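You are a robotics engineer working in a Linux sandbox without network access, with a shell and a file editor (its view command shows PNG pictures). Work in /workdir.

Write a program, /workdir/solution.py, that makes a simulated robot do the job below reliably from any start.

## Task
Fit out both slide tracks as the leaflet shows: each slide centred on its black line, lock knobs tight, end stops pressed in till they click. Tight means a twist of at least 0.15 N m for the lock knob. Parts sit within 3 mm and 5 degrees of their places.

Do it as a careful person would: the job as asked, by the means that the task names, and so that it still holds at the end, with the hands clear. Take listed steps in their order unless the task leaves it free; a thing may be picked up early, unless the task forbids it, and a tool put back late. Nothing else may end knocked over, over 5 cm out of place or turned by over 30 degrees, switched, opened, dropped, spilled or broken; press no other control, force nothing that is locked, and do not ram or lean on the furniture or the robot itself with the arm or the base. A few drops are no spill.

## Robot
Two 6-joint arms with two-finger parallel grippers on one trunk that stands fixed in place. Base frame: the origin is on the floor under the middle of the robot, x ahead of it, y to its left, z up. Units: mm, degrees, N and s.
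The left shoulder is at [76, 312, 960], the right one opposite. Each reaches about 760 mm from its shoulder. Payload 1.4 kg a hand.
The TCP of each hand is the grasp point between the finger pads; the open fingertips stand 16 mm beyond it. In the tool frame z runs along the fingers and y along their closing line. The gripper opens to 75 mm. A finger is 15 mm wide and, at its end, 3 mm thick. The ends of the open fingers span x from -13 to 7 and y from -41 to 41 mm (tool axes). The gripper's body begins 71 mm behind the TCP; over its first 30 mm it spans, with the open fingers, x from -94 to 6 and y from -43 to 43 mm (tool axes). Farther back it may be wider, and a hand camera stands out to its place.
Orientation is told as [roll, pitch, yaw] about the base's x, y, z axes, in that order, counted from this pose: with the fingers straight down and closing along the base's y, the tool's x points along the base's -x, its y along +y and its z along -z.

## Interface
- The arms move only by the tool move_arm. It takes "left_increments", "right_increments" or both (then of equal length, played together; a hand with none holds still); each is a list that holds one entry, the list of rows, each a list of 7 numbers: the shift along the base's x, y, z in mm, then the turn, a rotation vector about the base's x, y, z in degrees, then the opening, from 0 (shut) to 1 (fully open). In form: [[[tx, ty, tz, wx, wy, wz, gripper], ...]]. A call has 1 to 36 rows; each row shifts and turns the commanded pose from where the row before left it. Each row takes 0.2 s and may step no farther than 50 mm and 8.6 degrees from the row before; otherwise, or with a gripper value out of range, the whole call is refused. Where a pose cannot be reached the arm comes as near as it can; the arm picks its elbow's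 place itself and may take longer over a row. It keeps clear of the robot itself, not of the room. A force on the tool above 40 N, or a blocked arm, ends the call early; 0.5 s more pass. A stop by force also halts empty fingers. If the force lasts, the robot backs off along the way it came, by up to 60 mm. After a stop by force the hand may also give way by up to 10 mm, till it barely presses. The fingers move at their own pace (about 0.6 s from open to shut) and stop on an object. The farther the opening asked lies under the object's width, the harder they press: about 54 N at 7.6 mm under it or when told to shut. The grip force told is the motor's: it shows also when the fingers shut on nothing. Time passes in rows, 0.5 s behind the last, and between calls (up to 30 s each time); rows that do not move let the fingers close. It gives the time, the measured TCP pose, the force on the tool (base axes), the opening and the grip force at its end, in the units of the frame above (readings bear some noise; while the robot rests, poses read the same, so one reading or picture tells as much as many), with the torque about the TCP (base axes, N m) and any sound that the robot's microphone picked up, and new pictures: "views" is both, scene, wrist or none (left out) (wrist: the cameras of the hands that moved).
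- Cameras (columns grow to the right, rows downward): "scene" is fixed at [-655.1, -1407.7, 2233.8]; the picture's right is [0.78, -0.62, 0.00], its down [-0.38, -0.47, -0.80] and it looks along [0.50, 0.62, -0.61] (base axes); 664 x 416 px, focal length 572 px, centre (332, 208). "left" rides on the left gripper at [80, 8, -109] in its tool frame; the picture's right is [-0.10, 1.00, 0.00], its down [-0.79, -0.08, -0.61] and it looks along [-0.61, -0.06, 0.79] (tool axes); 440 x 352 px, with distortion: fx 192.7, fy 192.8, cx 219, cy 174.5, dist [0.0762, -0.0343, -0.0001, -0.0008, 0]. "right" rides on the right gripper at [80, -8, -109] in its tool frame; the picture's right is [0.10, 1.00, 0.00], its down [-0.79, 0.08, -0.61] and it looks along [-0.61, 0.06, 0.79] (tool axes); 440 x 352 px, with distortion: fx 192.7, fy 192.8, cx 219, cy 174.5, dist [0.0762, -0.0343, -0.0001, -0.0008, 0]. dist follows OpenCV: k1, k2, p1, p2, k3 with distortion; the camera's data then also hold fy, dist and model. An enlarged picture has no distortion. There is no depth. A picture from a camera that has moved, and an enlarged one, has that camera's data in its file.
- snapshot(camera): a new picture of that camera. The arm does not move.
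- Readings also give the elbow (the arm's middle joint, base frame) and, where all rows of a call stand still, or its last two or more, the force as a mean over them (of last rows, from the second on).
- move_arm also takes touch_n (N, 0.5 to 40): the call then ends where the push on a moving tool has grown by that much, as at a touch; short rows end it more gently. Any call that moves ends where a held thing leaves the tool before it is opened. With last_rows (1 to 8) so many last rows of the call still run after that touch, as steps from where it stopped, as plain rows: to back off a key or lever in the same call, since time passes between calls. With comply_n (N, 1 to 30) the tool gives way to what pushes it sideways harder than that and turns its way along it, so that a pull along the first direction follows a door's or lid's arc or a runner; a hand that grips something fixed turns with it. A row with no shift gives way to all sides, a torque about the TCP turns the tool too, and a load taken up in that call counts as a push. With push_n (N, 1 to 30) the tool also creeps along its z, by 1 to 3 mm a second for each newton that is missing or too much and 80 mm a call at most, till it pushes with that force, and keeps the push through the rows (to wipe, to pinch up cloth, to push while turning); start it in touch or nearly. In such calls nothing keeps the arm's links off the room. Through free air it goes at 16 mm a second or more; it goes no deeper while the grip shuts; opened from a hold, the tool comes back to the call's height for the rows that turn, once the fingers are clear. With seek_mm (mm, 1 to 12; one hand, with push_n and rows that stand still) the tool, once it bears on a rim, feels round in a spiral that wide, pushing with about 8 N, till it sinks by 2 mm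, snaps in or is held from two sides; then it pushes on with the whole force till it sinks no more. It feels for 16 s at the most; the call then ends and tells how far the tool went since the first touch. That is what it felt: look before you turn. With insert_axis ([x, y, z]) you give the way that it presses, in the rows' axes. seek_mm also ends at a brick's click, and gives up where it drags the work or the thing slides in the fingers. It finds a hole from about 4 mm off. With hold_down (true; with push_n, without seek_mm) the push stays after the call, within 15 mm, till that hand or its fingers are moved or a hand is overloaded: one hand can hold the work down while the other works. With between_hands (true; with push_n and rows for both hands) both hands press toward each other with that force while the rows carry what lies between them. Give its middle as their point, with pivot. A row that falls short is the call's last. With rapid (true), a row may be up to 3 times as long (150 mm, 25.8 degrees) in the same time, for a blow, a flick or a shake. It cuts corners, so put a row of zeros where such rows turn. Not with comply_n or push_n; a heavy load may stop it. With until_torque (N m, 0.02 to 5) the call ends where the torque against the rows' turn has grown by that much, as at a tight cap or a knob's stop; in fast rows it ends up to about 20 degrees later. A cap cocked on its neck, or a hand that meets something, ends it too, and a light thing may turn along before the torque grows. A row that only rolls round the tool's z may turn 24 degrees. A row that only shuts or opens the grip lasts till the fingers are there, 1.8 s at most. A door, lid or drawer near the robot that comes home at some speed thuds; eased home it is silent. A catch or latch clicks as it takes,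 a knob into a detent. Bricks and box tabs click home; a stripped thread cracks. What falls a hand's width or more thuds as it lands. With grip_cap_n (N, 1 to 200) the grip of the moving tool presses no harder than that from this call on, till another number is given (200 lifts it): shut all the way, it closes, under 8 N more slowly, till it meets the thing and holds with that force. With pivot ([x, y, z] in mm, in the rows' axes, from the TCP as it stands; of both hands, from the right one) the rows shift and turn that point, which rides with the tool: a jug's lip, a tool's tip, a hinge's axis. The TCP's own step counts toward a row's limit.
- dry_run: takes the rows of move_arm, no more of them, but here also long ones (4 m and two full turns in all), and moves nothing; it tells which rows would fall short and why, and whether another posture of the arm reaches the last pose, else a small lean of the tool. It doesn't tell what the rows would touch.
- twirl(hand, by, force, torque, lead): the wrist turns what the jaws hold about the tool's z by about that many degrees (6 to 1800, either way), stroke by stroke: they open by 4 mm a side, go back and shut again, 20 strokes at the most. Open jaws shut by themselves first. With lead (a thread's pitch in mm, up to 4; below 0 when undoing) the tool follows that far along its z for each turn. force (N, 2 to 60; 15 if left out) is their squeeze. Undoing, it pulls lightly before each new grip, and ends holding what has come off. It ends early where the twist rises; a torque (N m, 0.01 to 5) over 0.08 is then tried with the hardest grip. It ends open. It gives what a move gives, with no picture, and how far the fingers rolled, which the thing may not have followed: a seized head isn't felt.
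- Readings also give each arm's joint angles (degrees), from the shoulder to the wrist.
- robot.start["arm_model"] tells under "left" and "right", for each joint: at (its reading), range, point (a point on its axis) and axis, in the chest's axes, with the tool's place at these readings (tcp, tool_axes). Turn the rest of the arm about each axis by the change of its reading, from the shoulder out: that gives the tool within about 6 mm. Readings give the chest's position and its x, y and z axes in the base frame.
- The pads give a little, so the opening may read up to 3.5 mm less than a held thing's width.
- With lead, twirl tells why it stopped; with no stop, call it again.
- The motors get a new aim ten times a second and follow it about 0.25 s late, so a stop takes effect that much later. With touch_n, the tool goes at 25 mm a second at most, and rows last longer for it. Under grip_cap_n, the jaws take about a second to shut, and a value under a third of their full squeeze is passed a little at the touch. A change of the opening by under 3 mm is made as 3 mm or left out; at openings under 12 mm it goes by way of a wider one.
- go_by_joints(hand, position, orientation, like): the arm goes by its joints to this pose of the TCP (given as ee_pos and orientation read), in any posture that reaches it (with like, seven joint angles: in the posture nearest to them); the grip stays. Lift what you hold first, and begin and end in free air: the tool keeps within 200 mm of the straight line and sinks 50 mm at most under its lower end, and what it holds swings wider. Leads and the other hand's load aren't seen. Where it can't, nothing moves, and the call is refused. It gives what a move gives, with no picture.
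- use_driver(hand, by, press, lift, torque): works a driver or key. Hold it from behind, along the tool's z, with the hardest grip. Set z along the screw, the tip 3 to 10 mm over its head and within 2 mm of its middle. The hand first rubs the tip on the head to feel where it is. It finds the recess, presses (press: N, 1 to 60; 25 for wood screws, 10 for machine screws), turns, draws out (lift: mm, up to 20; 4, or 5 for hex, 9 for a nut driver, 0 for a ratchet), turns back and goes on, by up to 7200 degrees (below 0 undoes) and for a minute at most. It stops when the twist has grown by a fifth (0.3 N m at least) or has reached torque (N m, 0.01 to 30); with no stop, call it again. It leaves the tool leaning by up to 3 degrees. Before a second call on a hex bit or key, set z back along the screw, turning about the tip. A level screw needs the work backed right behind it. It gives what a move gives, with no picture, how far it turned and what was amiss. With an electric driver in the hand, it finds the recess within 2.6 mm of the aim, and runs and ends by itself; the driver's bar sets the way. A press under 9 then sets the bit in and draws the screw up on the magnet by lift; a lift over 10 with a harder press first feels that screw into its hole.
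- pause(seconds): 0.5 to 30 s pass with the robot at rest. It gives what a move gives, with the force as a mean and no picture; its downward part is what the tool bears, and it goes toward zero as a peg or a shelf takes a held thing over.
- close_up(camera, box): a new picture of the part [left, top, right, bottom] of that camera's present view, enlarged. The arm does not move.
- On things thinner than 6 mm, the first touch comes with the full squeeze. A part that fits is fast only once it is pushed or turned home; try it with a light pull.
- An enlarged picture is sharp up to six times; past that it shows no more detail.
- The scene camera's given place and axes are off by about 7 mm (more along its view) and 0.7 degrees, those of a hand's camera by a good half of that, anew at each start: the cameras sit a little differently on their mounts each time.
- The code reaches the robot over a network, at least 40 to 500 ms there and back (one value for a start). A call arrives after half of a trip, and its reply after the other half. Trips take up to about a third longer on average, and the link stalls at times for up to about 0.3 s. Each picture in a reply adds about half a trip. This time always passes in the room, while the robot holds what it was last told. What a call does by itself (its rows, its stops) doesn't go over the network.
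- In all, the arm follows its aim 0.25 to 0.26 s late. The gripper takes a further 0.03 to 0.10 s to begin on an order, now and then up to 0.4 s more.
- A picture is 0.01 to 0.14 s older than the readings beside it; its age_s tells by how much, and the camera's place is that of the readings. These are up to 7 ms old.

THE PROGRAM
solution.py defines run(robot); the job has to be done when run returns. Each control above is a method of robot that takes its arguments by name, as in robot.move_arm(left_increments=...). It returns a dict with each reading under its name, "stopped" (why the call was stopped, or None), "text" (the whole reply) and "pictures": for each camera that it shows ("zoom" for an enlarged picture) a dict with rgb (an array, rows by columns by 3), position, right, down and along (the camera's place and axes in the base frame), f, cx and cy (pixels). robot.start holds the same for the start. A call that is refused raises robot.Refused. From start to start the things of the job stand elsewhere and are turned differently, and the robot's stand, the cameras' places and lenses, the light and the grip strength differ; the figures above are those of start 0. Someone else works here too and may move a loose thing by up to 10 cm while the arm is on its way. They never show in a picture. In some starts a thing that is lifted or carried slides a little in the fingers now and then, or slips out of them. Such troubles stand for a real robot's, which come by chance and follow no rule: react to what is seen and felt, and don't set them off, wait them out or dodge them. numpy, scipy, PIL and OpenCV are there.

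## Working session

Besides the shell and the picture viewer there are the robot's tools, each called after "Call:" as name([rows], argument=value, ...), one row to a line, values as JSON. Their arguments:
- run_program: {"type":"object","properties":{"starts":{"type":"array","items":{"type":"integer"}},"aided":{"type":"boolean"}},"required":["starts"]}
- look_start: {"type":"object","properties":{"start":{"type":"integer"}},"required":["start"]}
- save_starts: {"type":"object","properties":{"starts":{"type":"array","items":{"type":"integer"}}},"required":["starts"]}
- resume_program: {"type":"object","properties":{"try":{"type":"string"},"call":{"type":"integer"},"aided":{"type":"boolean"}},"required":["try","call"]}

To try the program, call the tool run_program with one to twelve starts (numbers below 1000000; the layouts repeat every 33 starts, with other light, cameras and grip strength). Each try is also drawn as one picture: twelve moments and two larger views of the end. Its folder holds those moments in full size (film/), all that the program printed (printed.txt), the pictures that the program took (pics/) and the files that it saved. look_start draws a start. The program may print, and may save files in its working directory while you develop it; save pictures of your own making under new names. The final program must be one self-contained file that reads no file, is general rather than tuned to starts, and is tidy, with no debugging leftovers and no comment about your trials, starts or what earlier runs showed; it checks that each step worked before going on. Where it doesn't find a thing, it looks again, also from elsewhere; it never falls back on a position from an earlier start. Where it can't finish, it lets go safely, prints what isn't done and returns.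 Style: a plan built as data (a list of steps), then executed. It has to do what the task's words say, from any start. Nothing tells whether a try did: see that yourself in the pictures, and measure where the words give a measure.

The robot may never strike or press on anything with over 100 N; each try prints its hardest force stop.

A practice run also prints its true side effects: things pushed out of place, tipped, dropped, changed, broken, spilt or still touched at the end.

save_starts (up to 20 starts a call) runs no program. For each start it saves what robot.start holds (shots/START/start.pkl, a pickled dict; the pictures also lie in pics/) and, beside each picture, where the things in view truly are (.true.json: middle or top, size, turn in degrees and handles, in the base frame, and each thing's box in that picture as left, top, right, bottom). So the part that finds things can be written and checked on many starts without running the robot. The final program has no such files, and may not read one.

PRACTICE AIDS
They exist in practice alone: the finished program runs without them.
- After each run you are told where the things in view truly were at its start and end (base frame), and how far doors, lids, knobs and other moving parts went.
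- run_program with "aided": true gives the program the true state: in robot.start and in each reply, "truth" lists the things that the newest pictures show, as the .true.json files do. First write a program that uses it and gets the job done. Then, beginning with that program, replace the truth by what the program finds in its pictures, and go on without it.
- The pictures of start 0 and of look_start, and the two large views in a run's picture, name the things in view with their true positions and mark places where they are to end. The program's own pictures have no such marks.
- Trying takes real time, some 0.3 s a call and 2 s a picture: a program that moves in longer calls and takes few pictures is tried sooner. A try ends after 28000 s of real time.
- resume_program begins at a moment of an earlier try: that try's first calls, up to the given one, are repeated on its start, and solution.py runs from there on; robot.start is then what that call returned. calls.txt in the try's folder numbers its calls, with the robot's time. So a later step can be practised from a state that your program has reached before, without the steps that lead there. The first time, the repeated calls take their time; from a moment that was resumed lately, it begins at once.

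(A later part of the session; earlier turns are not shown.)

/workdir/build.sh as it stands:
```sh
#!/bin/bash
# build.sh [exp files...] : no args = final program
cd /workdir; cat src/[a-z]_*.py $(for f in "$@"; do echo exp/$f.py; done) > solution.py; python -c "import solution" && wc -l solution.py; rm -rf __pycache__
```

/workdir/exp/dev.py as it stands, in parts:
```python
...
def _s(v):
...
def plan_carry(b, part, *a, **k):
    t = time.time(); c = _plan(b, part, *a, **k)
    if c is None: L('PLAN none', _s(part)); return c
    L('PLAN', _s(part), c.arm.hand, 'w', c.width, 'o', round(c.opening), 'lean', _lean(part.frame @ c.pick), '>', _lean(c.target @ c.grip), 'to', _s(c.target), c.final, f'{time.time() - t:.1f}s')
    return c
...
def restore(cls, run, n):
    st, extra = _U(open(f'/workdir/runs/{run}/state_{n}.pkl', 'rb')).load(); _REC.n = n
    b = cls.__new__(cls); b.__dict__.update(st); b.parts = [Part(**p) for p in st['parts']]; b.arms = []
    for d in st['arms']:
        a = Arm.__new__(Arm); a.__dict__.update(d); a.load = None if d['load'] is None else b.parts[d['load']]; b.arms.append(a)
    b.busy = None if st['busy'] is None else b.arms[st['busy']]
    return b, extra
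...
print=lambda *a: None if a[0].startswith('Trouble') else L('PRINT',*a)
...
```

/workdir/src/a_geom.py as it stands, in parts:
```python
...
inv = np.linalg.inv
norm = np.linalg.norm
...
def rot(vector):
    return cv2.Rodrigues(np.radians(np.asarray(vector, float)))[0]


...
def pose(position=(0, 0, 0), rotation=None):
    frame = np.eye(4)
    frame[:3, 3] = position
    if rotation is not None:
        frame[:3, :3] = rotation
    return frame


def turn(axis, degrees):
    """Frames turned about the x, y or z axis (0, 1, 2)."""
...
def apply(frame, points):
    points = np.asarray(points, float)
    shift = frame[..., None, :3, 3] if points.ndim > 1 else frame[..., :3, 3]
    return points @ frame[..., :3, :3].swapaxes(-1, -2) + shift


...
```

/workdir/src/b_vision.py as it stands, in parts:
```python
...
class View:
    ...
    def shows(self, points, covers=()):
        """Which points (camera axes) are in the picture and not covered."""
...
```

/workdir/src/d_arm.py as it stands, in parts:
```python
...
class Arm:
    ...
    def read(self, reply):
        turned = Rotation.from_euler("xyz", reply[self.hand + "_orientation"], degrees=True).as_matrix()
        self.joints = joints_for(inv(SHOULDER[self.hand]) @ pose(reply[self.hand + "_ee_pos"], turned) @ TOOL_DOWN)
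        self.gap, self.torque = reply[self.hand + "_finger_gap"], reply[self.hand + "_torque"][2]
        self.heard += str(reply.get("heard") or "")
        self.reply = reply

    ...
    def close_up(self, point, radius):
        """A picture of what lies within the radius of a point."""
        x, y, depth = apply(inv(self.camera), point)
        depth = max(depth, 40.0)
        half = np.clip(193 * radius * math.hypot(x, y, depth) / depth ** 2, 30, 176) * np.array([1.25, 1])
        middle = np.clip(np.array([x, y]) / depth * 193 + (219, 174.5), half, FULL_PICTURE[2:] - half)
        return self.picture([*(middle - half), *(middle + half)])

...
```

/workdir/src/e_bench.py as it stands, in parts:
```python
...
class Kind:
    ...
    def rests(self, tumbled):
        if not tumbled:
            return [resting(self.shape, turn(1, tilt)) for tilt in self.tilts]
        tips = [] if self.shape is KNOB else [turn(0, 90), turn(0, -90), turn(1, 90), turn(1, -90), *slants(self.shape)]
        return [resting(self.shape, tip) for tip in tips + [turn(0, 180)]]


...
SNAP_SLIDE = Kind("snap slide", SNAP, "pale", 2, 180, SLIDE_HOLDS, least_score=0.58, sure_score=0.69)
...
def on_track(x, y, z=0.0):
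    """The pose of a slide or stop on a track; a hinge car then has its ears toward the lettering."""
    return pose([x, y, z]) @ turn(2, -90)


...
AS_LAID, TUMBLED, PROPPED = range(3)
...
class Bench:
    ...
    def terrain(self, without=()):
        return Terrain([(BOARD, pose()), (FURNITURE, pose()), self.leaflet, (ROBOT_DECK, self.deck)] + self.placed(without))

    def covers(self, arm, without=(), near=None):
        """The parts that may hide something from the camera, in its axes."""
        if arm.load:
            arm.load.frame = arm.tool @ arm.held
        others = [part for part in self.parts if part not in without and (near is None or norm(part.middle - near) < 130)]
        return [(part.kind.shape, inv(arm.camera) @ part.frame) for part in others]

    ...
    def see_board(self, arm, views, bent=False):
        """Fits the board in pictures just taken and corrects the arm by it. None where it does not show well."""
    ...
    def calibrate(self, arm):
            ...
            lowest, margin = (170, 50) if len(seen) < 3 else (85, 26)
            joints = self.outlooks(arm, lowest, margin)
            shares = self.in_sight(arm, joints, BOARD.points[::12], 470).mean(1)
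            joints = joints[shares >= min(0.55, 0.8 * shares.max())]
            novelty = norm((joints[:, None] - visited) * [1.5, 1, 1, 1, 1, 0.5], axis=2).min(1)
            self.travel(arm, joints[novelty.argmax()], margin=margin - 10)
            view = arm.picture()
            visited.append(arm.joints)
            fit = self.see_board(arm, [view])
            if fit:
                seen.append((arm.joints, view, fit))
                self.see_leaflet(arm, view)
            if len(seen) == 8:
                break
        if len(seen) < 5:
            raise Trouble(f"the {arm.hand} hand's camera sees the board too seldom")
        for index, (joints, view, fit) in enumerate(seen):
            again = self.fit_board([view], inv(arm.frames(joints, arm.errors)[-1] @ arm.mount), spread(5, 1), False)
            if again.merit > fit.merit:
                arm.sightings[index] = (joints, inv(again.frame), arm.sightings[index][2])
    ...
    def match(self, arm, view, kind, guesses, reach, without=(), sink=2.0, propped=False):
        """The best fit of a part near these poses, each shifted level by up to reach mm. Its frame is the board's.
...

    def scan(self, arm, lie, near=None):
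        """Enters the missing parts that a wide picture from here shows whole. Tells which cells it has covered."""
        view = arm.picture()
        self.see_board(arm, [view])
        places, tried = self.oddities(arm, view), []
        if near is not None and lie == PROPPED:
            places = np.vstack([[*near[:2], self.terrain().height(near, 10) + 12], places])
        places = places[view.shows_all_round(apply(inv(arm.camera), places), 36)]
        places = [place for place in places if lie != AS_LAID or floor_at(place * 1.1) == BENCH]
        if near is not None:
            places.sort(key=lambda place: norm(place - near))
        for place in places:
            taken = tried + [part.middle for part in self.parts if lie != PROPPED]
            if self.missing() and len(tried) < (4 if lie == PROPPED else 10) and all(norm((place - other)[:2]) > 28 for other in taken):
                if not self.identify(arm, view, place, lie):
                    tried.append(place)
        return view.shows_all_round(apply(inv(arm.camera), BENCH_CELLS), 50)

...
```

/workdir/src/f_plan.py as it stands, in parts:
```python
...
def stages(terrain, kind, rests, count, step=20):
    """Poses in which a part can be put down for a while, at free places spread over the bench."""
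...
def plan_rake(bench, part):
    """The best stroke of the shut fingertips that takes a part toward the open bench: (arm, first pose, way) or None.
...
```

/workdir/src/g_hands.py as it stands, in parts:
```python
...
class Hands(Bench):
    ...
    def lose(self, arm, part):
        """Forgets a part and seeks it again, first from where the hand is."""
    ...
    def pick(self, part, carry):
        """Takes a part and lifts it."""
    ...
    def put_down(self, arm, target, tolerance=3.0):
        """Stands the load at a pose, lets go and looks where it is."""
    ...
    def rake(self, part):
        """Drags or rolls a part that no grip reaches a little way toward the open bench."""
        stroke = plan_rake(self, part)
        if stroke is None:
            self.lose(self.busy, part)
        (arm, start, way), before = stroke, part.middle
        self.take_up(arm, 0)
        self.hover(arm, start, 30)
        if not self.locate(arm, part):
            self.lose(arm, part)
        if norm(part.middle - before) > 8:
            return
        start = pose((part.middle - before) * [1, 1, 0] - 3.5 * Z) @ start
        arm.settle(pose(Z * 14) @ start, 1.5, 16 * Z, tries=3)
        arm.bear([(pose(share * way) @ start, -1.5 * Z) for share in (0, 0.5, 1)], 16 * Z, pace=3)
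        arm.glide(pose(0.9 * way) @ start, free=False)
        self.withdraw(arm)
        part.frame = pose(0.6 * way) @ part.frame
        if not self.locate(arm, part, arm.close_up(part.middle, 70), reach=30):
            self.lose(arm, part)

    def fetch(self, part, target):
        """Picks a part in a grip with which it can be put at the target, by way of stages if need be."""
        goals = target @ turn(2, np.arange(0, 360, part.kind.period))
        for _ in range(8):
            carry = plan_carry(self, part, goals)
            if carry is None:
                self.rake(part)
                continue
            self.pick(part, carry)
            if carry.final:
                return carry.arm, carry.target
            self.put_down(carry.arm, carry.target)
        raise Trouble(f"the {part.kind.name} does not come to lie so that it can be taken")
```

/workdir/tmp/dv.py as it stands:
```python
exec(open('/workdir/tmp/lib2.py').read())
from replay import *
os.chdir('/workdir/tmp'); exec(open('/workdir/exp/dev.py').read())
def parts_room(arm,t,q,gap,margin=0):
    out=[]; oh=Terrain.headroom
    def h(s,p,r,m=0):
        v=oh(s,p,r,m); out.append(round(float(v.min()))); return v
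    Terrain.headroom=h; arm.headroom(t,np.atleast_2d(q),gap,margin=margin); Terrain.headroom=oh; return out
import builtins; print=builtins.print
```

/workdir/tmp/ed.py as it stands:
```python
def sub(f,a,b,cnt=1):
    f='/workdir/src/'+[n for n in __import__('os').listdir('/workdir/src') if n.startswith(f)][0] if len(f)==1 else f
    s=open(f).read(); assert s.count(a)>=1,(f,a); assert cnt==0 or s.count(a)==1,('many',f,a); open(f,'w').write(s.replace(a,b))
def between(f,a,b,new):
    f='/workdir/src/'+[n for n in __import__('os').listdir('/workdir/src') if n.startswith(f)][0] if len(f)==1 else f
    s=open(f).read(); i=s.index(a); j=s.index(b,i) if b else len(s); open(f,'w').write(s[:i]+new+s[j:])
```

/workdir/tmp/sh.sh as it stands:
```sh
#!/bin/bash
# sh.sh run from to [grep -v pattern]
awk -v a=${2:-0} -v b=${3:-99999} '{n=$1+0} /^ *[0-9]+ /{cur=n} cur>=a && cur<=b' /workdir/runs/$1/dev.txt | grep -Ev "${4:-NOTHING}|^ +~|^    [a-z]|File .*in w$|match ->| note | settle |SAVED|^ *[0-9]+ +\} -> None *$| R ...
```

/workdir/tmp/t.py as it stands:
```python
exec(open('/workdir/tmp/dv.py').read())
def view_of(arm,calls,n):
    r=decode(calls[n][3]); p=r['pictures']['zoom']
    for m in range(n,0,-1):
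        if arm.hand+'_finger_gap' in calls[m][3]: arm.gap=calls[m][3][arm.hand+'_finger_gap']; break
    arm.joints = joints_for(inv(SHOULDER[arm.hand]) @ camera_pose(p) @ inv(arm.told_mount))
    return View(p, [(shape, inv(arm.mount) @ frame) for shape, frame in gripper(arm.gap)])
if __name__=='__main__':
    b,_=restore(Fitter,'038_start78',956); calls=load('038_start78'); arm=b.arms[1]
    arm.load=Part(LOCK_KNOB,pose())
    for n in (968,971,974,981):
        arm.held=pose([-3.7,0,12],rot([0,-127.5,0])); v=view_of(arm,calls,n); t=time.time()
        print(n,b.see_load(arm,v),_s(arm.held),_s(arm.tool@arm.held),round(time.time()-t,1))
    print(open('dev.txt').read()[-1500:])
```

Call:
run_program(starts=[44,46,48,42,72,74,75,83], aided=true)

```text
start 44: the program ran to its end; ended at 1373 s after 882 calls; force stops 0; side effects: none; picture: runs/039_start44/film.png
truly, at the start (base frame, mm): snap slide middle [391.0, -408.0, 752.0], turned -165.0 degrees; hinge car middle [471.0, -276.0, 762.0], turned 67.0 degrees; eye slide middle [654.0, -315.0, 760.0], turned 47.0 degrees; snap slide middle [351.0, 11.0, 752.0], turned -99.0 degrees; hinge car middle [380.0, -330.0, 762.0], turned -121.0 degrees; eye slide middle [572.0, -446.0, 760.0], turned 96.0 degrees; lock knob middle [420.0, 281.0, 752.0], turned 72.0 degrees; lock knob middle [663.0, 247.0, 752.0], turned -7.0 degrees; end stop middle [396.0, 373.0, 751.0], turned 137.0 degrees; end stop middle [343.0, 384.0, 751.0], turned 83.0 degrees; end stop middle [529.0, 282.0, 751.0], turned 6.0 degrees; end stop middle [489.0, 367.0, 751.0], turned -64.0 degrees; slide track leaflet middle [735.0, -25.0, 873.0], turned -93.0 degrees
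truly, at the end (base frame, mm): snap slide middle [559.0, 75.0, 764.0], turned 90.0 degrees; hinge car middle [558.0, 0.0, 774.0], turned -91.0 degrees; eye slide middle [462.0, -76.0, 772.0], turned 90.0 degrees; snap slide middle [462.0, 76.0, 764.0], turned 90.0 degrees; hinge car middle [461.0, 1.0, 774.0], turned -90.0 degrees; eye slide middle [559.0, -75.0, 772.0], turned -90.0 degrees; lock knob middle [461.0, -18.0, 798.0], turned -172.0 degrees; lock knob middle [558.0, -19.0, 798.0], turned 53.0 degrees; end stop middle [396.0, 373.0, 751.0], turned 137.0 degrees; end stop middle [343.0, 384.0, 751.0], turned 83.0 degrees; end stop middle [558.0, 128.0, 764.0], turned 90.0 degrees; end stop middle [462.0, 128.0, 764.0], turned -90.0 degrees; slide track leaflet middle [735.0, -25.0, 873.0], turned -93.0 degrees; hood bow middle [490.0, -529.0, 836.0], turned 0.0 degrees; hood bow middle [490.0, -601.0, 836.0], turned 0.0 degrees; thumb nut middle [328.0, -750.0, 750.0], turned -90.0 degrees

start 46: the program ran to its end; ended at 368 s after 250 calls; force stops 0; side effects: none; picture: runs/039_start46/film.png
truly, at the start (base frame, mm): snap slide middle [291.0, -5.0, 752.0], turned 14.0 degrees; hinge car middle [332.0, -221.0, 762.0], turned -123.0 degrees; eye slide middle [471.0, -340.0, 760.0], turned -123.0 degrees; snap slide middle [665.0, -312.0, 752.0], turned 87.0 degrees; hinge car middle [386.0, -349.0, 762.0], turned 165.0 degrees; eye slide middle [545.0, -225.0, 760.0], turned -113.0 degrees; lock knob middle [566.0, 309.0, 752.0], turned 84.0 degrees; end stop middle [276.0, 246.0, 751.0], turned 129.0 degrees; end stop middle [292.0, 378.0, 751.0], turned -108.0 degrees; end stop middle [369.0, 310.0, 751.0],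 turned 106.0 degrees; end stop middle [380.0, 365.0, 751.0], turned -94.0 degrees; hood bow middle [440.0, -479.0, 836.0], turned 0.0 degrees; hood bow middle [440.0, -551.0, 836.0], turned 0.0 degrees; teak pad middle [440.0, -620.0, 750.0], turned -90.0 degrees; thumb nut middle [278.0, -700.0, 750.0], turned -90.0 degrees; teak pad middle [440.0, -688.0, 750.0], turned -90.0 degrees
truly, at the end (base frame, mm): snap slide middle [291.0, -5.0, 752.0], turned 14.0 degrees; hinge car middle [332.0, -221.0, 762.0], turned -123.0 degrees; eye slide middle [471.0, -340.0, 760.0], turned -123.0 degrees; snap slide middle [563.0, -192.0, 756.0], turned 122.0 degrees; hinge car middle [386.0, -349.0, 762.0], turned 165.0 degrees; eye slide middle [545.0, -225.0, 760.0], turned -113.0 degrees; lock knob middle [466.0, 367.0, 752.0], turned -152.0 degrees; lock knob middle [566.0, 309.0, 752.0], turned 84.0 degrees; end stop middle [412.0, 178.0, 764.0], turned 88.0 degrees; end stop middle [292.0, 378.0, 751.0], turned -108.0 degrees; end stop middle [302.0, 294.0, 751.0], turned 105.0 degrees; end stop middle [508.0, 178.0, 764.0], turned 90.0 degrees; hood bow middle [440.0, -479.0, 836.0], turned 0.0 degrees; hood bow middle [440.0, -551.0, 836.0], turned 0.0 degrees; thumb nut middle [278.0, -700.0, 750.0], turned -90.0 degrees; teak pad middle [440.0, -620.0, 750.0], turned -90.0 degrees

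start 48: the program ran to its end; ended at 1083 s after 750 calls; force stops 0; side effects: none; picture: runs/039_start48/film.png
truly, at the start (base frame, mm): snap slide middle [431.0, -279.0, 752.0], turned -62.0 degrees; hinge car middle [478.0, -401.0, 762.0], turned -67.0 degrees; eye slide middle [517.0, -271.0, 760.0], turned 171.0 degrees; snap slide middle [598.0, -369.0, 752.0], turned 105.0 degrees; hinge car middle [268.0, -365.0, 762.0], turned -179.0 degrees; eye slide middle [645.0, -235.0, 760.0], turned -160.0 degrees; lock knob middle [591.0, 399.0, 752.0], turned 101.0 degrees; lock knob middle [523.0, 254.0, 752.0], turned 165.0 degrees; end stop middle [307.0, 187.0, 751.0], turned -50.0 degrees; end stop middle [356.0, 310.0, 751.0], turned -67.0 degrees; end stop middle [467.0, 314.0, 751.0], turned 112.0 degrees; end stop middle [444.0, 385.0, 751.0], turned -117.0 degrees; hood bow middle [440.0, -529.0, 836.0], turned 0.0 degrees; hood bow middle [440.0, -601.0, 836.0], turned 0.0 degrees; teak pad middle [440.0, -670.0, 750.0], turned -90.0 degrees; thumb nut middle [278.0, -750.0, 750.0], turned -90.0 degrees
truly, at the end (base frame, mm): snap slide middle [508.0, 75.0, 764.0], turned -90.0 degrees; hinge car middle [508.0, -2.0, 774.0], turned -89.0 degrees; eye slide middle [413.0, -75.0, 772.0], turned -90.0 degrees; snap slide middle [412.0, 76.0, 764.0], turned -90.0 degrees; hinge car middle [412.0, -1.0, 774.0], turned -90.0 degrees; eye slide middle [508.0, -75.0, 772.0], turned -90.0 degrees; lock knob middle [413.0, -20.0, 798.0], turned 67.0 degrees; lock knob middle [508.0, -21.0, 798.0], turned 157.0 degrees; end stop middle [412.0, 128.0, 764.0], turned -89.0 degrees; end stop middle [356.0, 310.0, 751.0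], turned -67.0 degrees; end stop middle [508.0, 128.0, 764.0], turned 90.0 degrees; end stop middle [444.0, 385.0, 751.0], turned -117.0 degrees; hood bow middle [440.0, -529.0, 836.0], turned 0.0 degrees; slide track leaflet middle [699.0, 22.0, 873.0], turned -90.0 degrees; hood bow middle [440.0, -601.0, 836.0], turned 0.0 degrees; thumb nut middle [278.0, -750.0, 750.0], turned -90.0 degrees

start 42: the program ran to its end; ended at 1974 s after 690 calls; force stops 0; side effects: none; picture: runs/039_start42/film.png
truly, at the start (base frame, mm): snap slide middle [314.0, -38.0, 752.0], turned -58.0 degrees; hinge car middle [332.0, 89.0, 762.0], turned -67.0 degrees; eye slide middle [521.0, -228.0, 760.0], turned 54.0 degrees; snap slide middle [460.0, -287.0, 752.0], turned -34.0 degrees; hinge car middle [599.0, -186.0, 762.0], turned -105.0 degrees; eye slide middle [434.0, -201.0, 760.0], turned 131.0 degrees; lock knob middle [537.0, 515.0, 752.0], turned 138.0 degrees; lock knob middle [467.0, 378.0, 752.0], turned 94.0 degrees; end stop middle [328.0, 334.0, 751.0], turned 33.0 degrees; end stop middle [353.0, 489.0, 751.0], turned 158.0 degrees; end stop middle [658.0, 354.0, 751.0], turned 175.0 degrees; end stop middle [447.0, 449.0, 751.0], turned -173.0 degrees
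truly, at the end (base frame, mm): snap slide middle [462.0, 175.0, 764.0], turned 90.0 degrees; hinge car middle [558.0, 101.0, 774.0], turned -90.0 degrees; eye slide middle [544.0, -286.0, 760.0], turned 101.0 degrees; snap slide middle [558.0, 174.0, 764.0], turned 90.0 degrees; hinge car middle [527.0, -245.0, 762.0], turned 35.0 degrees; eye slide middle [434.0, -201.0, 760.0], turned 131.0 degrees; lock knob middle [537.0, 515.0, 752.0], turned 138.0 degrees; lock knob middle [467.0, 378.0, 752.0], turned 94.0 degrees; end stop middle [462.0, 228.0, 764.0], turned 90.0 degrees; end stop middle [353.0, 489.0, 751.0], turned 158.0 degrees; end stop middle [558.0, 228.0, 764.0], turned -89.0 degrees; end stop middle [447.0, 449.0, 751.0], turned -173.0 degrees; webbing roll middle [750.0, 450.0, 753.0], turned 180.0 degrees; hood bow middle [490.0, -429.0, 836.0], turned 0.0 degrees; hood bow middle [490.0, -501.0, 836.0], turned 0.0 degrees; thumb nut middle [328.0, -650.0, 750.0], turned -90.0 degrees

start 72: the program ran to its end; ended at 1421 s after 933 calls; force stops 0; side effects: none; picture: runs/039_start72/film.png
truly, at the start (base frame, mm): snap slide middle [341.0, 129.0, 752.0], turned -117.0 degrees; hinge car middle [340.0, -347.0, 762.0], turned -172.0 degrees; eye slide middle [677.0, -222.0, 760.0], turned 33.0 degrees; snap slide middle [634.0, -408.0, 752.0], turned 134.0 degrees; hinge car middle [352.0, -226.0, 762.0], turned 40.0 degrees; eye slide middle [575.0, -314.0, 760.0], turned -162.0 degrees; lock knob middle [624.0, 377.0, 752.0], turned -15.0 degrees; lock knob middle [582.0, 269.0, 752.0], turned 116.0 degrees; end stop middle [375.0, 318.0, 751.0], turned -46.0 degrees; end stop middle [328.0, 406.0, 751.0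], turned 114.0 degrees; end stop middle [505.0, 314.0, 751.0], turned -111.0 degrees; end stop middle [442.0, 371.0, 751.0], turned 12.0 degrees
truly, at the end (base frame, mm): snap slide middle [462.0, 76.0, 764.0], turned -90.0 degrees; hinge car middle [462.0, -1.0, 774.0], turned -89.0 degrees; eye slide middle [462.0, -75.0, 772.0], turned 90.0 degrees; snap slide middle [558.0, 74.0, 764.0], turned -88.0 degrees; hinge car middle [558.0, 0.0, 774.0], turned -90.0 degrees; eye slide middle [558.0, -74.0, 772.0], turned 91.0 degrees; lock knob middle [462.0, -20.0, 798.0], turned 172.0 degrees; lock knob middle [558.0, -19.0, 798.0], turned 52.0 degrees; end stop middle [558.0, 128.0, 764.0], turned 90.0 degrees; end stop middle [328.0, 406.0, 751.0], turned 114.0 degrees; end stop middle [482.0, 387.0, 751.0], turned -103.0 degrees; end stop middle [462.0, 128.0, 764.0], turned -92.0 degrees; slide track leaflet middle [739.0, 42.0, 873.0], turned -92.0 degrees; hood bow middle [490.0, -529.0, 836.0], turned 0.0 degrees; hood bow middle [490.0, -601.0, 836.0], turned 0.0 degrees; thumb nut middle [328.0, -750.0, 750.0], turned -90.0 degrees

start 74: the program ran to its end; ended at 1146 s after 725 calls; force stops 0; side effects: none; picture: runs/039_start74/film.png
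truly, at the start (base frame, mm): snap slide middle [347.0, -317.0, 752.0], turned -126.0 degrees; hinge car middle [343.0, -221.0, 762.0], turned -149.0 degrees; eye slide middle [519.0, -465.0, 760.0], turned 70.0 degrees; snap slide middle [398.0, -407.0, 752.0], turned 4.0 degrees; hinge car middle [359.0, -562.0, 762.0], turned 45.0 degrees; eye slide middle [710.0, -389.0, 760.0], turned 94.0 degrees; lock knob middle [578.0, 300.0, 752.0], turned 32.0 degrees; lock knob middle [731.0, 146.0, 752.0], turned 43.0 degrees; end stop middle [434.0, 221.0, 751.0], turned -115.0 degrees; end stop middle [387.0, 320.0, 751.0], turned -129.0 degrees; end stop middle [482.0, 171.0, 751.0], turned 72.0 degrees; end stop middle [498.0, 279.0, 751.0], turned -105.0 degrees; slide track leaflet middle [735.0, -136.0, 873.0], turned -91.0 degrees
truly, at the end (base frame, mm): snap slide middle [462.0, -26.0, 764.0], turned 91.0 degrees; hinge car middle [557.0, -99.0, 774.0], turned -90.0 degrees; eye slide middle [462.0, -175.0, 772.0], turned -91.0 degrees; snap slide middle [558.0, -26.0, 764.0], turned -90.0 degrees; hinge car middle [462.0, -101.0, 774.0], turned -89.0 degrees; eye slide middle [557.0, -175.0, 772.0], turned 91.0 degrees; lock knob middle [462.0, -120.0, 798.0], turned -142.0 degrees; lock knob middle [557.0, -118.0, 798.0], turned -172.0 degrees; end stop middle [462.0, 28.0, 764.0], turned -91.0 degrees; end stop middle [387.0, 320.0, 751.0], turned -129.0 degrees; end stop middle [558.0, 28.0, 764.0], turned -90.0 degrees; end stop middle [447.0, 230.0, 751.0], turned -106.0 degrees; slide track leaflet middle [735.0, -136.0, 873.0], turned -91.0 degrees

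start 75: the program ran to its end; ended at 1502 s after 755 calls; force stops 0; side effects: none; picture: runs/039_start75/film.png
truly, at the start (base frame, mm): snap slide middle [314.0, -38.0, 752.0], turned -58.0 degrees; hinge car middle [332.0, 89.0, 762.0], turned -67.0 degrees; eye slide middle [521.0, -228.0, 760.0], turned 54.0 degrees; snap slide middle [460.0, -287.0, 752.0], turned -34.0 degrees; hinge car middle [599.0, -186.0, 762.0], turned -105.0 degrees; eye slide middle [434.0, -201.0, 760.0], turned 131.0 degrees; lock knob middle [537.0, 515.0, 752.0], turned 138.0 degrees; lock knob middle [467.0, 378.0, 752.0], turned 94.0 degrees; end stop middle [328.0, 334.0, 751.0], turned 33.0 degrees; end stop middle [353.0, 489.0, 751.0], turned 158.0 degrees; end stop middle [658.0, 354.0, 751.0], turned 175.0 degrees; end stop middle [447.0, 449.0, 751.0], turned -173.0 degrees; hood bow middle [490.0, -429.0, 836.0], turned 0.0 degrees; hood bow middle [490.0, -501.0, 836.0], turned 0.0 degrees; thumb nut middle [328.0, -650.0, 750.0], turned -90.0 degrees; teak pad middle [490.0, -570.0, 750.0], turned -90.0 degrees
truly, at the end (base frame, mm): snap slide middle [461.0, 175.0, 764.0], turned 90.0 degrees; hinge car middle [462.0, 102.0, 774.0], turned -90.0 degrees; eye slide middle [462.0, 25.0, 772.0], turned 90.0 degrees; snap slide middle [558.0, 175.0, 764.0], turned 89.0 degrees; hinge car middle [558.0, 99.0, 774.0], turned -90.0 degrees; eye slide middle [559.0, 25.0, 772.0], turned -90.0 degrees; lock knob middle [462.0, 83.0, 798.0], turned 112.0 degrees; lock knob middle [558.0, 80.0, 798.0], turned -83.0 degrees; end stop middle [462.0, 228.0, 764.0], turned -90.0 degrees; end stop middle [353.0, 489.0, 751.0], turned 158.0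 degrees; end stop middle [558.0, 228.0, 764.0], turned -90.0 degrees; end stop middle [446.0, 372.0, 751.0], turned -168.0 degrees; slide track leaflet middle [747.0, 100.0, 873.0], turned -90.0 degrees; hood bow middle [490.0, -429.0, 836.0], turned 0.0 degrees; hood bow middle [490.0, -501.0, 836.0], turned 0.0 degrees; thumb nut middle [328.0, -650.0, 750.0], turned -90.0 degrees

start 83: the program ran to its end; ended at 1360 s after 792 calls; force stops 0; side effects: none; picture: runs/039_start83/film.png
truly, at the start (base frame, mm): snap slide middle [289.0, -139.0, 752.0], turned -109.0 degrees; hinge car middle [435.0, -366.0, 762.0], turned 165.0 degrees; eye slide middle [639.0, -271.0, 760.0], turned 173.0 degrees; snap slide middle [278.0, -262.0, 752.0], turned -11.0 degrees; hinge car middle [480.0, -444.0, 762.0], turned 43.0 degrees; eye slide middle [577.0, -357.0, 760.0], turned -162.0 degrees; lock knob middle [504.0, 420.0, 752.0], turned -3.0 degrees; lock knob middle [602.0, 268.0, 752.0], turned 145.0 degrees; end stop middle [402.0, 284.0, 751.0], turned 179.0 degrees; end stop middle [269.0, 312.0, 751.0], turned 172.0 degrees; end stop middle [469.0, 256.0, 751.0], turned 34.0 degrees; end stop middle [339.0, 265.0, 751.0], turned 13.0 degrees; hood bow middle [440.0, -529.0, 836.0], turned 0.0 degrees; hood bow middle [440.0, -601.0, 836.0], turned 0.0 degrees; teak pad middle [440.0, -670.0, 750.0], turned -90.0 degrees; thumb nut middle [278.0, -750.0, 750.0], turned -90.0 degrees
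truly, at the end (base frame, mm): snap slide middle [508.0, 75.0, 764.0], turned -90.0 degrees; hinge car middle [508.0, 0.0, 774.0], turned -90.0 degrees; eye slide middle [412.0, -75.0, 772.0], turned -90.0 degrees; hinge car middle [412.0, 1.0, 774.0], turned -90.0 degrees; eye slide middle [507.0, -75.0, 772.0], turned -90.0 degrees; lock knob middle [411.0, -18.0, 798.0], turned -173.0 degrees; lock knob middle [508.0, -19.0, 798.0], turned 114.0 degrees; end stop middle [412.0, 128.0, 764.0], turned -90.0 degrees; end stop middle [269.0, 312.0, 751.0], turned 172.0 degrees; end stop middle [508.0, 128.0, 764.0], turned 89.0 degrees; end stop middle [339.0, 265.0, 751.0], turned 13.0 degrees; hood bow middle [440.0, -529.0, 836.0], turned 0.0 degrees; slide track leaflet middle [684.0, -9.0, 873.0], turned -89.0 degrees; hood bow middle [440.0, -601.0, 836.0], turned 0.0 degrees; thumb nut middle [278.0, -750.0, 750.0], turned -90.0 degrees; teak pad middle [440.0, -670.0, 750.0], turned -90.0 degrees
```

```bash
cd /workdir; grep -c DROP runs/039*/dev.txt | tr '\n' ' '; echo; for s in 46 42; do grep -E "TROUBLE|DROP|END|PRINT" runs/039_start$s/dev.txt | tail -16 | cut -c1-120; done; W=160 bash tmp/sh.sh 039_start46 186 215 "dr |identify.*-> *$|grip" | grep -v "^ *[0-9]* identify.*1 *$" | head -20
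```

```text
runs/039_start42/dev.txt:3 runs/039_start44/dev.txt:5 runs/039_start46/dev.txt:2 runs/039_start48/dev.txt:4 runs/039_start72/dev.txt:6 runs/039_start74/dev.txt:4 runs/039_start75/dev.txt:4 runs/039_start83/dev.txt:6 
 216   DROP snap slide [  91. -257.   68.]
 218  TROUBLE Trouble('dropped on purpose') 
 226  TROUBLE Replan('the snap slide was not where it had been') 
 228  TROUBLE Replan('the snap slide was not where it had been') 
 230  TROUBLE Replan('the snap slide was not where it had been') 
 232  TROUBLE Replan('the snap slide was not where it had been') 
 234  TROUBLE Replan('the snap slide was not where it had been') 
 236  TROUBLE Replan('the snap slide was not where it had been') 
 238  TROUBLE Replan('the snap slide was not where it had been') 
 240  TROUBLE Replan('the snap slide was not where it had been') 
 242  TROUBLE Replan('the snap slide was not where it had been') 
 244  TROUBLE Replan('the snap slide was not where it had been') 
 246  TROUBLE Replan('the snap slide was not where it had been') 
 248  TROUBLE Replan('the snap slide was not where it had been') 
 250  PRINT Not done: slide a snap slide onto the port track; slide a snap slide onto the starboard track; slide a hinge
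 250  END [real 484]
 119   DROP end stop [ 51. 185.  64.]
 121  TROUBLE Trouble('dropped on purpose') 
 123  TROUBLE Replan('the end stop was not where it had been') 
 209   DROP snap slide [  36. -216.   59.]
 211  TROUBLE Trouble('dropped on purpose') 
 222  TROUBLE Replan('the snap slide was not where it had been') 
 346   DROP hinge car [  63. -224.   87.]
 348  TROUBLE Trouble('dropped on purpose') 
 512  TROUBLE Replan('the hinge car was not where it had been') 
 690  END gave up
 187 dr l dp[0.6 -0.3 -3.7] at[-47.7 127.8 29.4] F[4.2, -0.8, -1.3] gap23.0
 189 see_load left View -> True [-0.9 0.3 26.9][126.4 126.2 0.7] -> [-48 128.3 1.7][0 -0.7 89.8] last 0.82/102 TRUTH d[0.9 0.2 -0.7] yaw 90.0 tilt 6
 189 find_hole left [-48 128 7.4][0 0 90] { 
 190 dr l dp[1 1.4 -1.9] at[-47.3 129.3 33.4] F[1.0, -0.1, -1.6] gap23.0
 193 loc left True <end stop [-49.1 128.4 2.2][0 0 88.8]> last 0.72/143 TRUTH d[-1.1 0.4 0.8] yaw 88.0 tilt 0
 195 dr l dp[-0.2 0.1 -1.3] at[-47.5 129.4 63.5] F[-0.5, -0.4, -2.4] gap34.0
 197 loc left True <end stop [-48.3 127.9 1.1][0 0 87.2]> last 0.80/165 TRUTH d[-0.3 -0.1 -0.3] yaw 88.0 tilt 0
 197 press <end stop [-48.3 127.9 1.1][0 0 87.2]> -48.00 128.00 { 
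 197 cheapest -> (left,[0 0 40.6][-127.3 127.3 0]) lean 0
 199 dr l dp[-0.1 -0.6 -0.9] at[-48.1 127.4 59.7] F[2.9, -0.4, -0.6] gap0.0
 201 loc left True <end stop [-48.2 127.8 1.2][0 0 87.3]> last 0.86/154 TRUTH d[-0.2 -0.2 -0.2] yaw 88.0 tilt 0
 202 dr l dp[-0.3 0.1 -0.5] at[-48.3 128.1 46.1] F[0.5, 0.6, 0.8] gap0.0
 203 dr l dp[1.3 0.3 -1.6] at[-46.7 128.3 39] F[-2.5, 1.6, 1.2] gap0.0
 204 >> {'heard': 'snap'}
 204 dr l dp[-1.5 1.6 -0.6] at[-49.5 129.6 40] F[0.3, -0.6, -1.7] gap0.0
 205 dr l dp[0.6 0.6 -1.7] at[-48.9 130.2 83.3] F[-0.3, -0.9, -0.8] gap0.0
 205 STEP slide a snap slide onto the port track 
 205 PLAN <snap slide [204.1 -362.4 -12][0 0 87.1]> right w 32 o 46 lean 37 > 38 to [48 -182 0][0 0 90] True 0.1s
 205 pick <snap slide [204.1 -362.4 -12][0 0 87.1]> Carry { 
 206 dr l dp[-0.9 1.8 0.6] at[-240.3 401.7 236.6] F[1.0, 0.1, 1.4] gap0.0
```

```bash
cd /workdir; W=160 bash tmp/sh.sh 039_start46 216 228 "dr |grip|survey" | grep -v "identify.*[12] *$" | head; echo;  W=160 bash tmp/sh.sh 039_start42 346 690 "dr |grip" | grep -v "identify.*[012] *$" | head -30; python tmp/replay.py 039_start46 3 0.7 225 226 228
```

```text
 216 dr r dp[-1.5 -0.3 -2.4] at[89.5 -257.7 65.8] F[3.0, 0.0, -0.7] gap31.1
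 216 DROP snap slide [91 -257 68]
 218 TROUBLE Trouble('dropped on purpose') 
 218 recover False { 
 224 dr r dp[0.8 0.6 0.6] at[-27.7 -272.5 188.4] F[1.8, 0.6, -0.5] gap0.0
 226 identify right View [96 -240 4] 1 -> <snap slide [97 -231 4.1][92.1 -51.1 92.1]> last 0.28/541 TRUTH d[0.6 0.4 0.1] yaw 122.0 tilt 90
 226 TROUBLE Replan('the snap slide was not where it had been') 
 226 PLAN none <snap slide [97 -231 4.1][92.1 -51.1 92.1]>
 226 rake <snap slide [97 -231 4.1][92.1 -51.1 92.1]> { 
 228 identify right View [96 -240 4] 1 -> <snap slide [97.1 -231 4][92.1 -51.1 92.1]> last 0.25/540 TRUTH d[0.7 0.4 0] yaw 122.0 tilt 90

 346 dr r dp[-5.3 -2 -11.8] at[57.6 -225.6 75.4] F[2.3, 1.4, -2.9] gap61.5
 346 DROP hinge car [63 -224 87]
 348 TROUBLE Trouble('dropped on purpose') 
 348 recover False { 
 354 survey right 1 [64 -223.1 83.5] { 
 355 dr r dp[0.2 0.3 -0.9] at[-100.7 -249.3 168.6] F[4.0, 1.4, 1.3] gap0.0
 366 dr r dp[-0.8 0.1 -1.4] at[-54.6 -263.5 165.9] F[-3.8, -1.1, -0.8] gap0.0
 378 dr r dp[-0.1 -0.7 -0.9] at[-21.1 -433.9 193.2] F[-7.2, 3.1, -2.5] gap0.0
 387 dr r dp[0 -1 -0.3] at[-140.1 -255.9 152.9] F[4.2, 0.0, 0.7] gap0.0
 399 dr r dp[-1 0.9 0] at[-36.3 -264.2 131.2] F[2.7, 0.5, -0.4] gap0.0
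 406 survey right 2 [64 -223.1 83.5] { 
 407 dr r dp[-0.6 0.5 -1.6] at[-125.7 -166.2 129.9] F[-1.0, -1.1, -0.6] gap0.0
 413 dr r dp[-0.1 -1 -0.8] at[3 -326.2 183.1] F[-3.8, 0.4, -0.7] gap0.0
 419 dr r dp[0.2 0.3 -0.6] at[-206.3 -274.8 217.5] F[2.3, 0.2, 1.5] gap0.0
 425 dr r dp[-0.3 0.6 -1.1] at[-11.2 -260 152.5] F[-4.1, -0.5, -1.4] gap0.0
 431 dr r dp[0.6 0.4 -1.1] at[-66.2 -117.2 172.5] F[-3.7, -4.2, -1.6] gap0.0
 436 survey left 1 [64 -223.1 83.5] { 
 437 dr r dp[-0.1 1.1 0.8] at[-294.7 -560.6 240.2] F[1.8, -0.6, 2.4] gap0.0
 439 dr l dp[0.3 -1 -1.4] at[-68.9 -203 167.2] F[-2.3, 3.4, -1.0] gap0.0
 447 dr l dp[-0.4 0.8 2] at[-58 258.7 182.3] F[-0.5, -0.5, -1.0] gap0.0
 456 dr l dp[2.1 -2 0.1] at[-74.3 -109.5 184.3] F[-1.4, 1.0, -0.1] gap0.0
 468 dr l dp[-1.7 -0.9 -1] at[-57 199 144.6] F[1.9, 0.0, -0.9] gap0.0
 478 dr l dp[-0.5 0.6 0.1] at[-2.1 329.2 175.5] F[-1.8, 0.2, -0.5] gap0.0
 482 survey left 2 [64 -223.1 83.5] { 
 483 dr l dp[-1.5 3.2 -4.4] at[-100.7 -261.6 134.1] F[-2.6, 3.9, -1.1] gap0.0
 489 dr l dp[2 0 -1.5] at[-103.7 -133.5 130.4] F[3.3, -2.5, 0.9] gap0.0
 495 dr l dp[0.8 -0.3 -0.3] at[-160.8 199.6 193] F[4.9, -0.1, 1.7] gap0.0
 501 dr l dp[-0.9 -0.2 -1.9] at[-26.8 285.9 160.2] F[-0.8, 0.6, 0.9] gap0.0
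 507 dr l dp[1.1 -1.3 2] at[9.1 187.3 145.5] F[-3.1, 0.5, -0.8] gap0.0
 512 TROUBLE Replan('the hinge car was not where it had been') 
```

View /workdir/tmp/p.png

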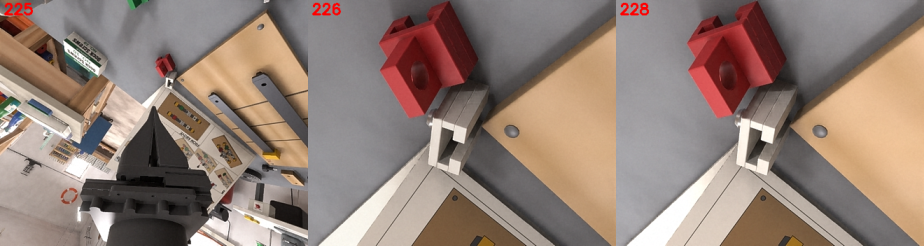

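```bash
cd /workdir; cat > tmp/e1.py <<'EOF'
exec(open('/workdir/tmp/ed.py').read())
sub('e','''    def scan(self, arm, lie, near=None):''','''    def forget_absent(self, arm, wide):
        """Forgets the loose parts that should show well in a wide picture but are no longer there."""
        for part in [part for part in self.parts if not part.fitted]:
            kind = part.kind
            corners = apply(inv(arm.camera) @ part.frame, kind.shape.corners)
            if norm(corners, axis=1).max() < 380 and wide.shows(corners, self.covers(arm, [part])).mean() > 0.9:
                view = arm.close_up(part.middle, kind.radius + 18)
                if self.match(arm, view, kind, [part.frame], 12, [part], propped=part.propped).score < kind.least_score - 0.05:
                    self.parts.remove(part)

    def scan(self, arm, lie, near=None):''')
sub('e','''        self.see_board(arm, [view])
        places, tried''','''        self.see_board(arm, [view])
        if lie != AS_LAID:
            self.forget_absent(arm, view)
        places, tried''')
sub('g','''        if stroke is None:
            self.lose(self.busy, part)
''','''        if stroke is None:
            return self.make_room(part)
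''')
sub('g','''    def fetch(self, part, target):''','''    def make_room(self, part):
        """Takes the nearest loose neighbour away from a part that is hemmed in. With none, it seeks the part anew."""
        others = [other for other in self.parts if other is not part and not other.fitted]
        for other in sorted(others, key=lambda other: norm(other.middle - part.middle)):
            if norm(other.middle - part.middle) < 130:
                places = stages(self.terrain(), other.kind, other.kind.rests(False)[:1], 20, step=45)
                carry = plan_carry(self, other, places[norm(places[:, :3, 3] - part.middle, axis=1) > 140])
                if carry:
                    self.pick(other, carry)
                    return self.put_down(carry.arm, carry.target)
        self.lose(self.busy, part)

    def fetch(self, part, target):''')
EOF
python tmp/e1.py; ./build.sh; cat > tmp/t3.py <<'EOF'
__name__='x'; exec(open('/workdir/tmp/t.py').read())
# hemmed-in case
b,_=restore(Fitter,'039_start46',205)
for a in b.arms: a.width=0
p=[p for p in b.parts if p.kind is SNAP_SLIDE and p.frame[0,3]>150][0]; p.frame=pose([97,-231,4.1],rot([92.1,-51.1,92.1]))
print([(q.kind.name,round(norm(q.middle-p.middle))) for q in b.parts if norm(q.middle-p.middle)<150])
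class Stop(Exception): pass
def pk(other,carry): print('pick',_s(other),carry.arm.hand,_s(carry.target),carry.final); other.frame=carry.target
b.pick=pk; b.put_down=lambda *a: None
t=time.time(); b.make_room(p); print(time.time()-t)
c=plan_carry(b,p,on_track(48,-182)@turn(2,np.array([0,180]))); print(c and (c.arm.hand,_s(c.target)), c or plan_rake(b,p))
EOF
python tmp/t3.py 2>&1 | cut -c1-200 | tail
```

```text
2196 solution.py
('right', '[  26.2 -280.8    4. ][-46.7 -80.9 -46.7]') Carry(arm=<x.Arm object at 0x7fd6ffe6dbe0>, pick=array([[ 0.13, -0.  , -0.99,  8.92],
       [-0.  ,  1.  , -0.  , -0.  ],
       [ 0.99, -0.  ,  0.13, 10.83],
       [ 0.  ,  0.  ,  0.  ,  1.  ]]), opening=np.float64(48.0), grip=array([[ 0.13,  0.  , -0.99,  8.92],
       [ 0.  ,  1.  ,  0.  ,  0.  ],
       [ 0.99,  0.  ,  0.13, 10.83],
       [ 0.  ,  0.  ,  0.  ,  1.  ]]), width=np.int64(34), target=array([[   0.  ,    0.87,   -0.5 ,   26.25],
       [  -0.  ,    0.5 ,    0.87, -280.83],
       [   1.  ,    0.  ,    0.  ,    4.  ],
       [   0.  ,    0.  ,    0.  ,    1.  ]]), final=np.False_)
```

```bash
cd /workdir; sed -i 's/^print(\[(q.kind/import builtins; print=builtins.print\nprint([(q.kind/; s/, c or plan_rake(b,p))/)/' tmp/t3.py; python tmp/t3.py 2>&1 | cut -c1-200 | tail; tail -3 tmp/dev.txt | cut -c1-200
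```

```text
[('snap slide', 0), ('red eye slide', 38)]
pick <red eye slide [  85.6 -275.1  -11.7][ 0.   0.  67.6]> right [ -80. -330.  -12.][0. 0. 0.] True
0.5550856590270996
('right', '[  26.2 -280.8    4. ][-46.7 -80.9 -46.7]')
 205  PLAN <red eye slide [  85.6 -275.1  -11.7][ 0.   0.  67.6]> right w 34 o 48 lean 15 > 15 to [ -80. -330.  -12.][0. 0. 0.] True 0.5s
 205  PLAN <snap slide [  97.  -231.     4.1][ 92.1 -51.1  92.1]> right w 34 o 48 lean 7 > 8 to [  26.2 -280.8    4. ][-46.7 -80.9 -46.7] False 0.7s
```

```bash
cd /workdir; awk 'length>120{print FILENAME":"FNR": "length}' src/*.py | tr '\n' ' '; echo; python - <<'EOF'
import ast,re,collections
s=open('/workdir/solution.py').read(); t=ast.parse(s)
names=collections.Counter(re.findall(r'[A-Za-z_]\w*',s))
defs=[n.name for n in ast.walk(t) if isinstance(n,(ast.FunctionDef,ast.ClassDef))]+[x.id for n in t.body if isinstance(n,ast.Assign) for x in ast.walk(n.targets[0]) if isinstance(x,ast.Name)]
print('unused:',[d for d in defs if names[d]<2])
attrs=set(x.attr for x in ast.walk(t) if isinstance(x,ast.Attribute) and isinstance(x.ctx,ast.Store)); loads=set(x.attr for x in ast.walk(t) if isinstance(x,ast.Attribute) and isinstance(x.ctx,ast.Load)); print('attrs never read',attrs-loads)
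for f in ast.walk(t):
    if isinstance(f,ast.FunctionDef):
        st={x.id for x in ast.walk(f) if isinstance(x,ast.Name) and isinstance(x.ctx,ast.Store)}|{a.arg for a in f.args.args}; ld={x.id for x in ast.walk(f) if isinstance(x,ast.Name) and isinstance(x.ctx,ast.Load)}
        u=st-ld-{'_','self'}
        if u: print(f.name,u)
EOF
awk 'length>120{print FILENAME":"FNR":"$0}' src/*.py | sed -E 's/src\/(.)_[a-z]*.py/\1/; s/: +/: /' | cut -c1-70
```

```text
src/b_vision.py:82: 123 src/c_models.py:37: 130 src/c_models.py:38: 134 src/c_models.py:97: 121 src/c_models.py:118: 126 src/d_arm.py:42: 121 src/d_arm.py:180: 121 src/e_bench.py:164: 124 src/e_bench.py:170: 122 src/e_bench.py:209: 121 src/e_bench.py:214: 125 src/e_bench.py:292: 121 src/e_bench.py:301: 126 src/e_bench.py:375: 126 src/e_bench.py:397: 121 src/e_bench.py:429: 131 src/e_bench.py:486: 127 src/e_bench.py:504: 136 src/f_plan.py:56: 127 src/f_plan.py:72: 130 src/f_plan.py:140: 125 src/f_plan.py:149: 125 src/g_hands.py:59: 122 src/g_hands.py:81: 124 src/g_hands.py:168: 121 src/h_fit.py:76: 121 src/h_fit.py:89: 122 src/h_fit.py:93: 131 src/h_fit.py:186: 121 src/h_fit.py:193: 130 src/h_fit.py:222: 124 src/h_fit.py:244: 123 src/h_fit.py:284: 122 src/h_fit.py:302: 130 src/h_fit.py:304: 136 src/z_run.py:18: 126 src/z_run.py:19: 123 
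unused: ['run', '__post_init__']
attrs never read set()
b:82: seam = sharp & (self.contains(points + across) | self.contains(p
c:37:SNAP = Shape(runner(16) + [cylinder(0, 0, 7.5, 18, 19.4), plain(c
c:38: drawn(ring((0, 0, 25), 3.7), Z) + [stroke((-16, s * 17, z), (16,
c:97:FINGER_POINTS = np.array([(x, y, z) for z, back, thick in ((-16, 
c:118: cv2.fillConvexPoly(self.maps[0], cv2.convexHull(np.ascontiguous
d:42: self.told_mount = inv(SHOULDER[hand] @ link_frames(self.joints)[
d:180: self.read(self.robot.go_by_joints(hand=self.hand, position=tool
e:164: return Terrain([(BOARD, pose()), (FURNITURE, pose()), self.leaf
e:170: others = [part for part in self.parts if part not in without an
e:209: return [joints for joints in way if (joints != arm.joints).any(
e:214: path = np.vstack([self.lifted(arm, arm.joints, arm.tool[2, 3] +
e:292: starts = [guess] + [nudged(guess, step) for step in self.random
e:301: arm.sightings.append((arm.joints, inv(fit.frame), carried(fit.f
e:375: places = itertools.product((STOP_Y, -STOP_Y), (0, 8)) if kind i
e:397: covers += [(thing, inv(camera) @ frame) for thing, frame in [(F
e:429: rim = np.concatenate([np.linspace((x, -640, BENCH), (x, BENCH_H
e:486: if self.match(arm, view, kind, [part.frame], 12, [part], proppe
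e:504: if self.missing() and len(tried) < (4 if lie == PROPPED else 10
f:56: close, wide = (arm.headroom(terrain, joints, np.broadcast_to(gap
f:72: return np.array([pose(spot) @ turn(2, yaw) @ rest for spot in sp
f:140: tools = np.vstack([pose(summit - unit(way) * back) @ RAKES for 
f:149: costs += np.where(ahead < -3, np.interp(-ahead, (3, 10), (4, 0)
g:59: for searcher, lie in itertools.product(sorted(self.arms, key=lam
g:81: for swing, _, start in sorted(swings, key=lambda item: -item[1])
g:168: """Puts the load down at a near free place: upright if that can
h:76: costs = np.hstack([effort(arm, terrain, frames, cages, opening) 
h:89: """Takes the tool along the track. A slide that catches is eased
h:93: arm.bear([(pose([share * sway, -short, 0]) @ goal, 0.5 * np.sign
h:186: """Sets the held stop astride the rail: tilted, its lower leg f
h:193: steps = [(placed(side, 5, 8, 10), down)] + [(placed(side, -3, 7
h:222: if part.frame[2, 3] < (ON_PEG + IN_HOLE) / 2 or part.frame[2, 3
h:244: pushes = [(pose(-Z * share * force / 2) @ tool, -Z * share * fo
h:284: circle = [(placed(shift - 4 * Z), -Z) for shift in ring((0, 0, 
h:302: costs = np.hstack([effort(arm, terrain, frames, TWISTS, 40, hov
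h:304: totals = np.maximum.accumulate([np.maximum(costs, np.roll(costs
z:18: *(Step(f"slide a snap slide onto the {name} track", Fitter.fit_s
z:19: *(Step(f"slide a hinge car onto the {name} track", Fitter.fit_sl
```

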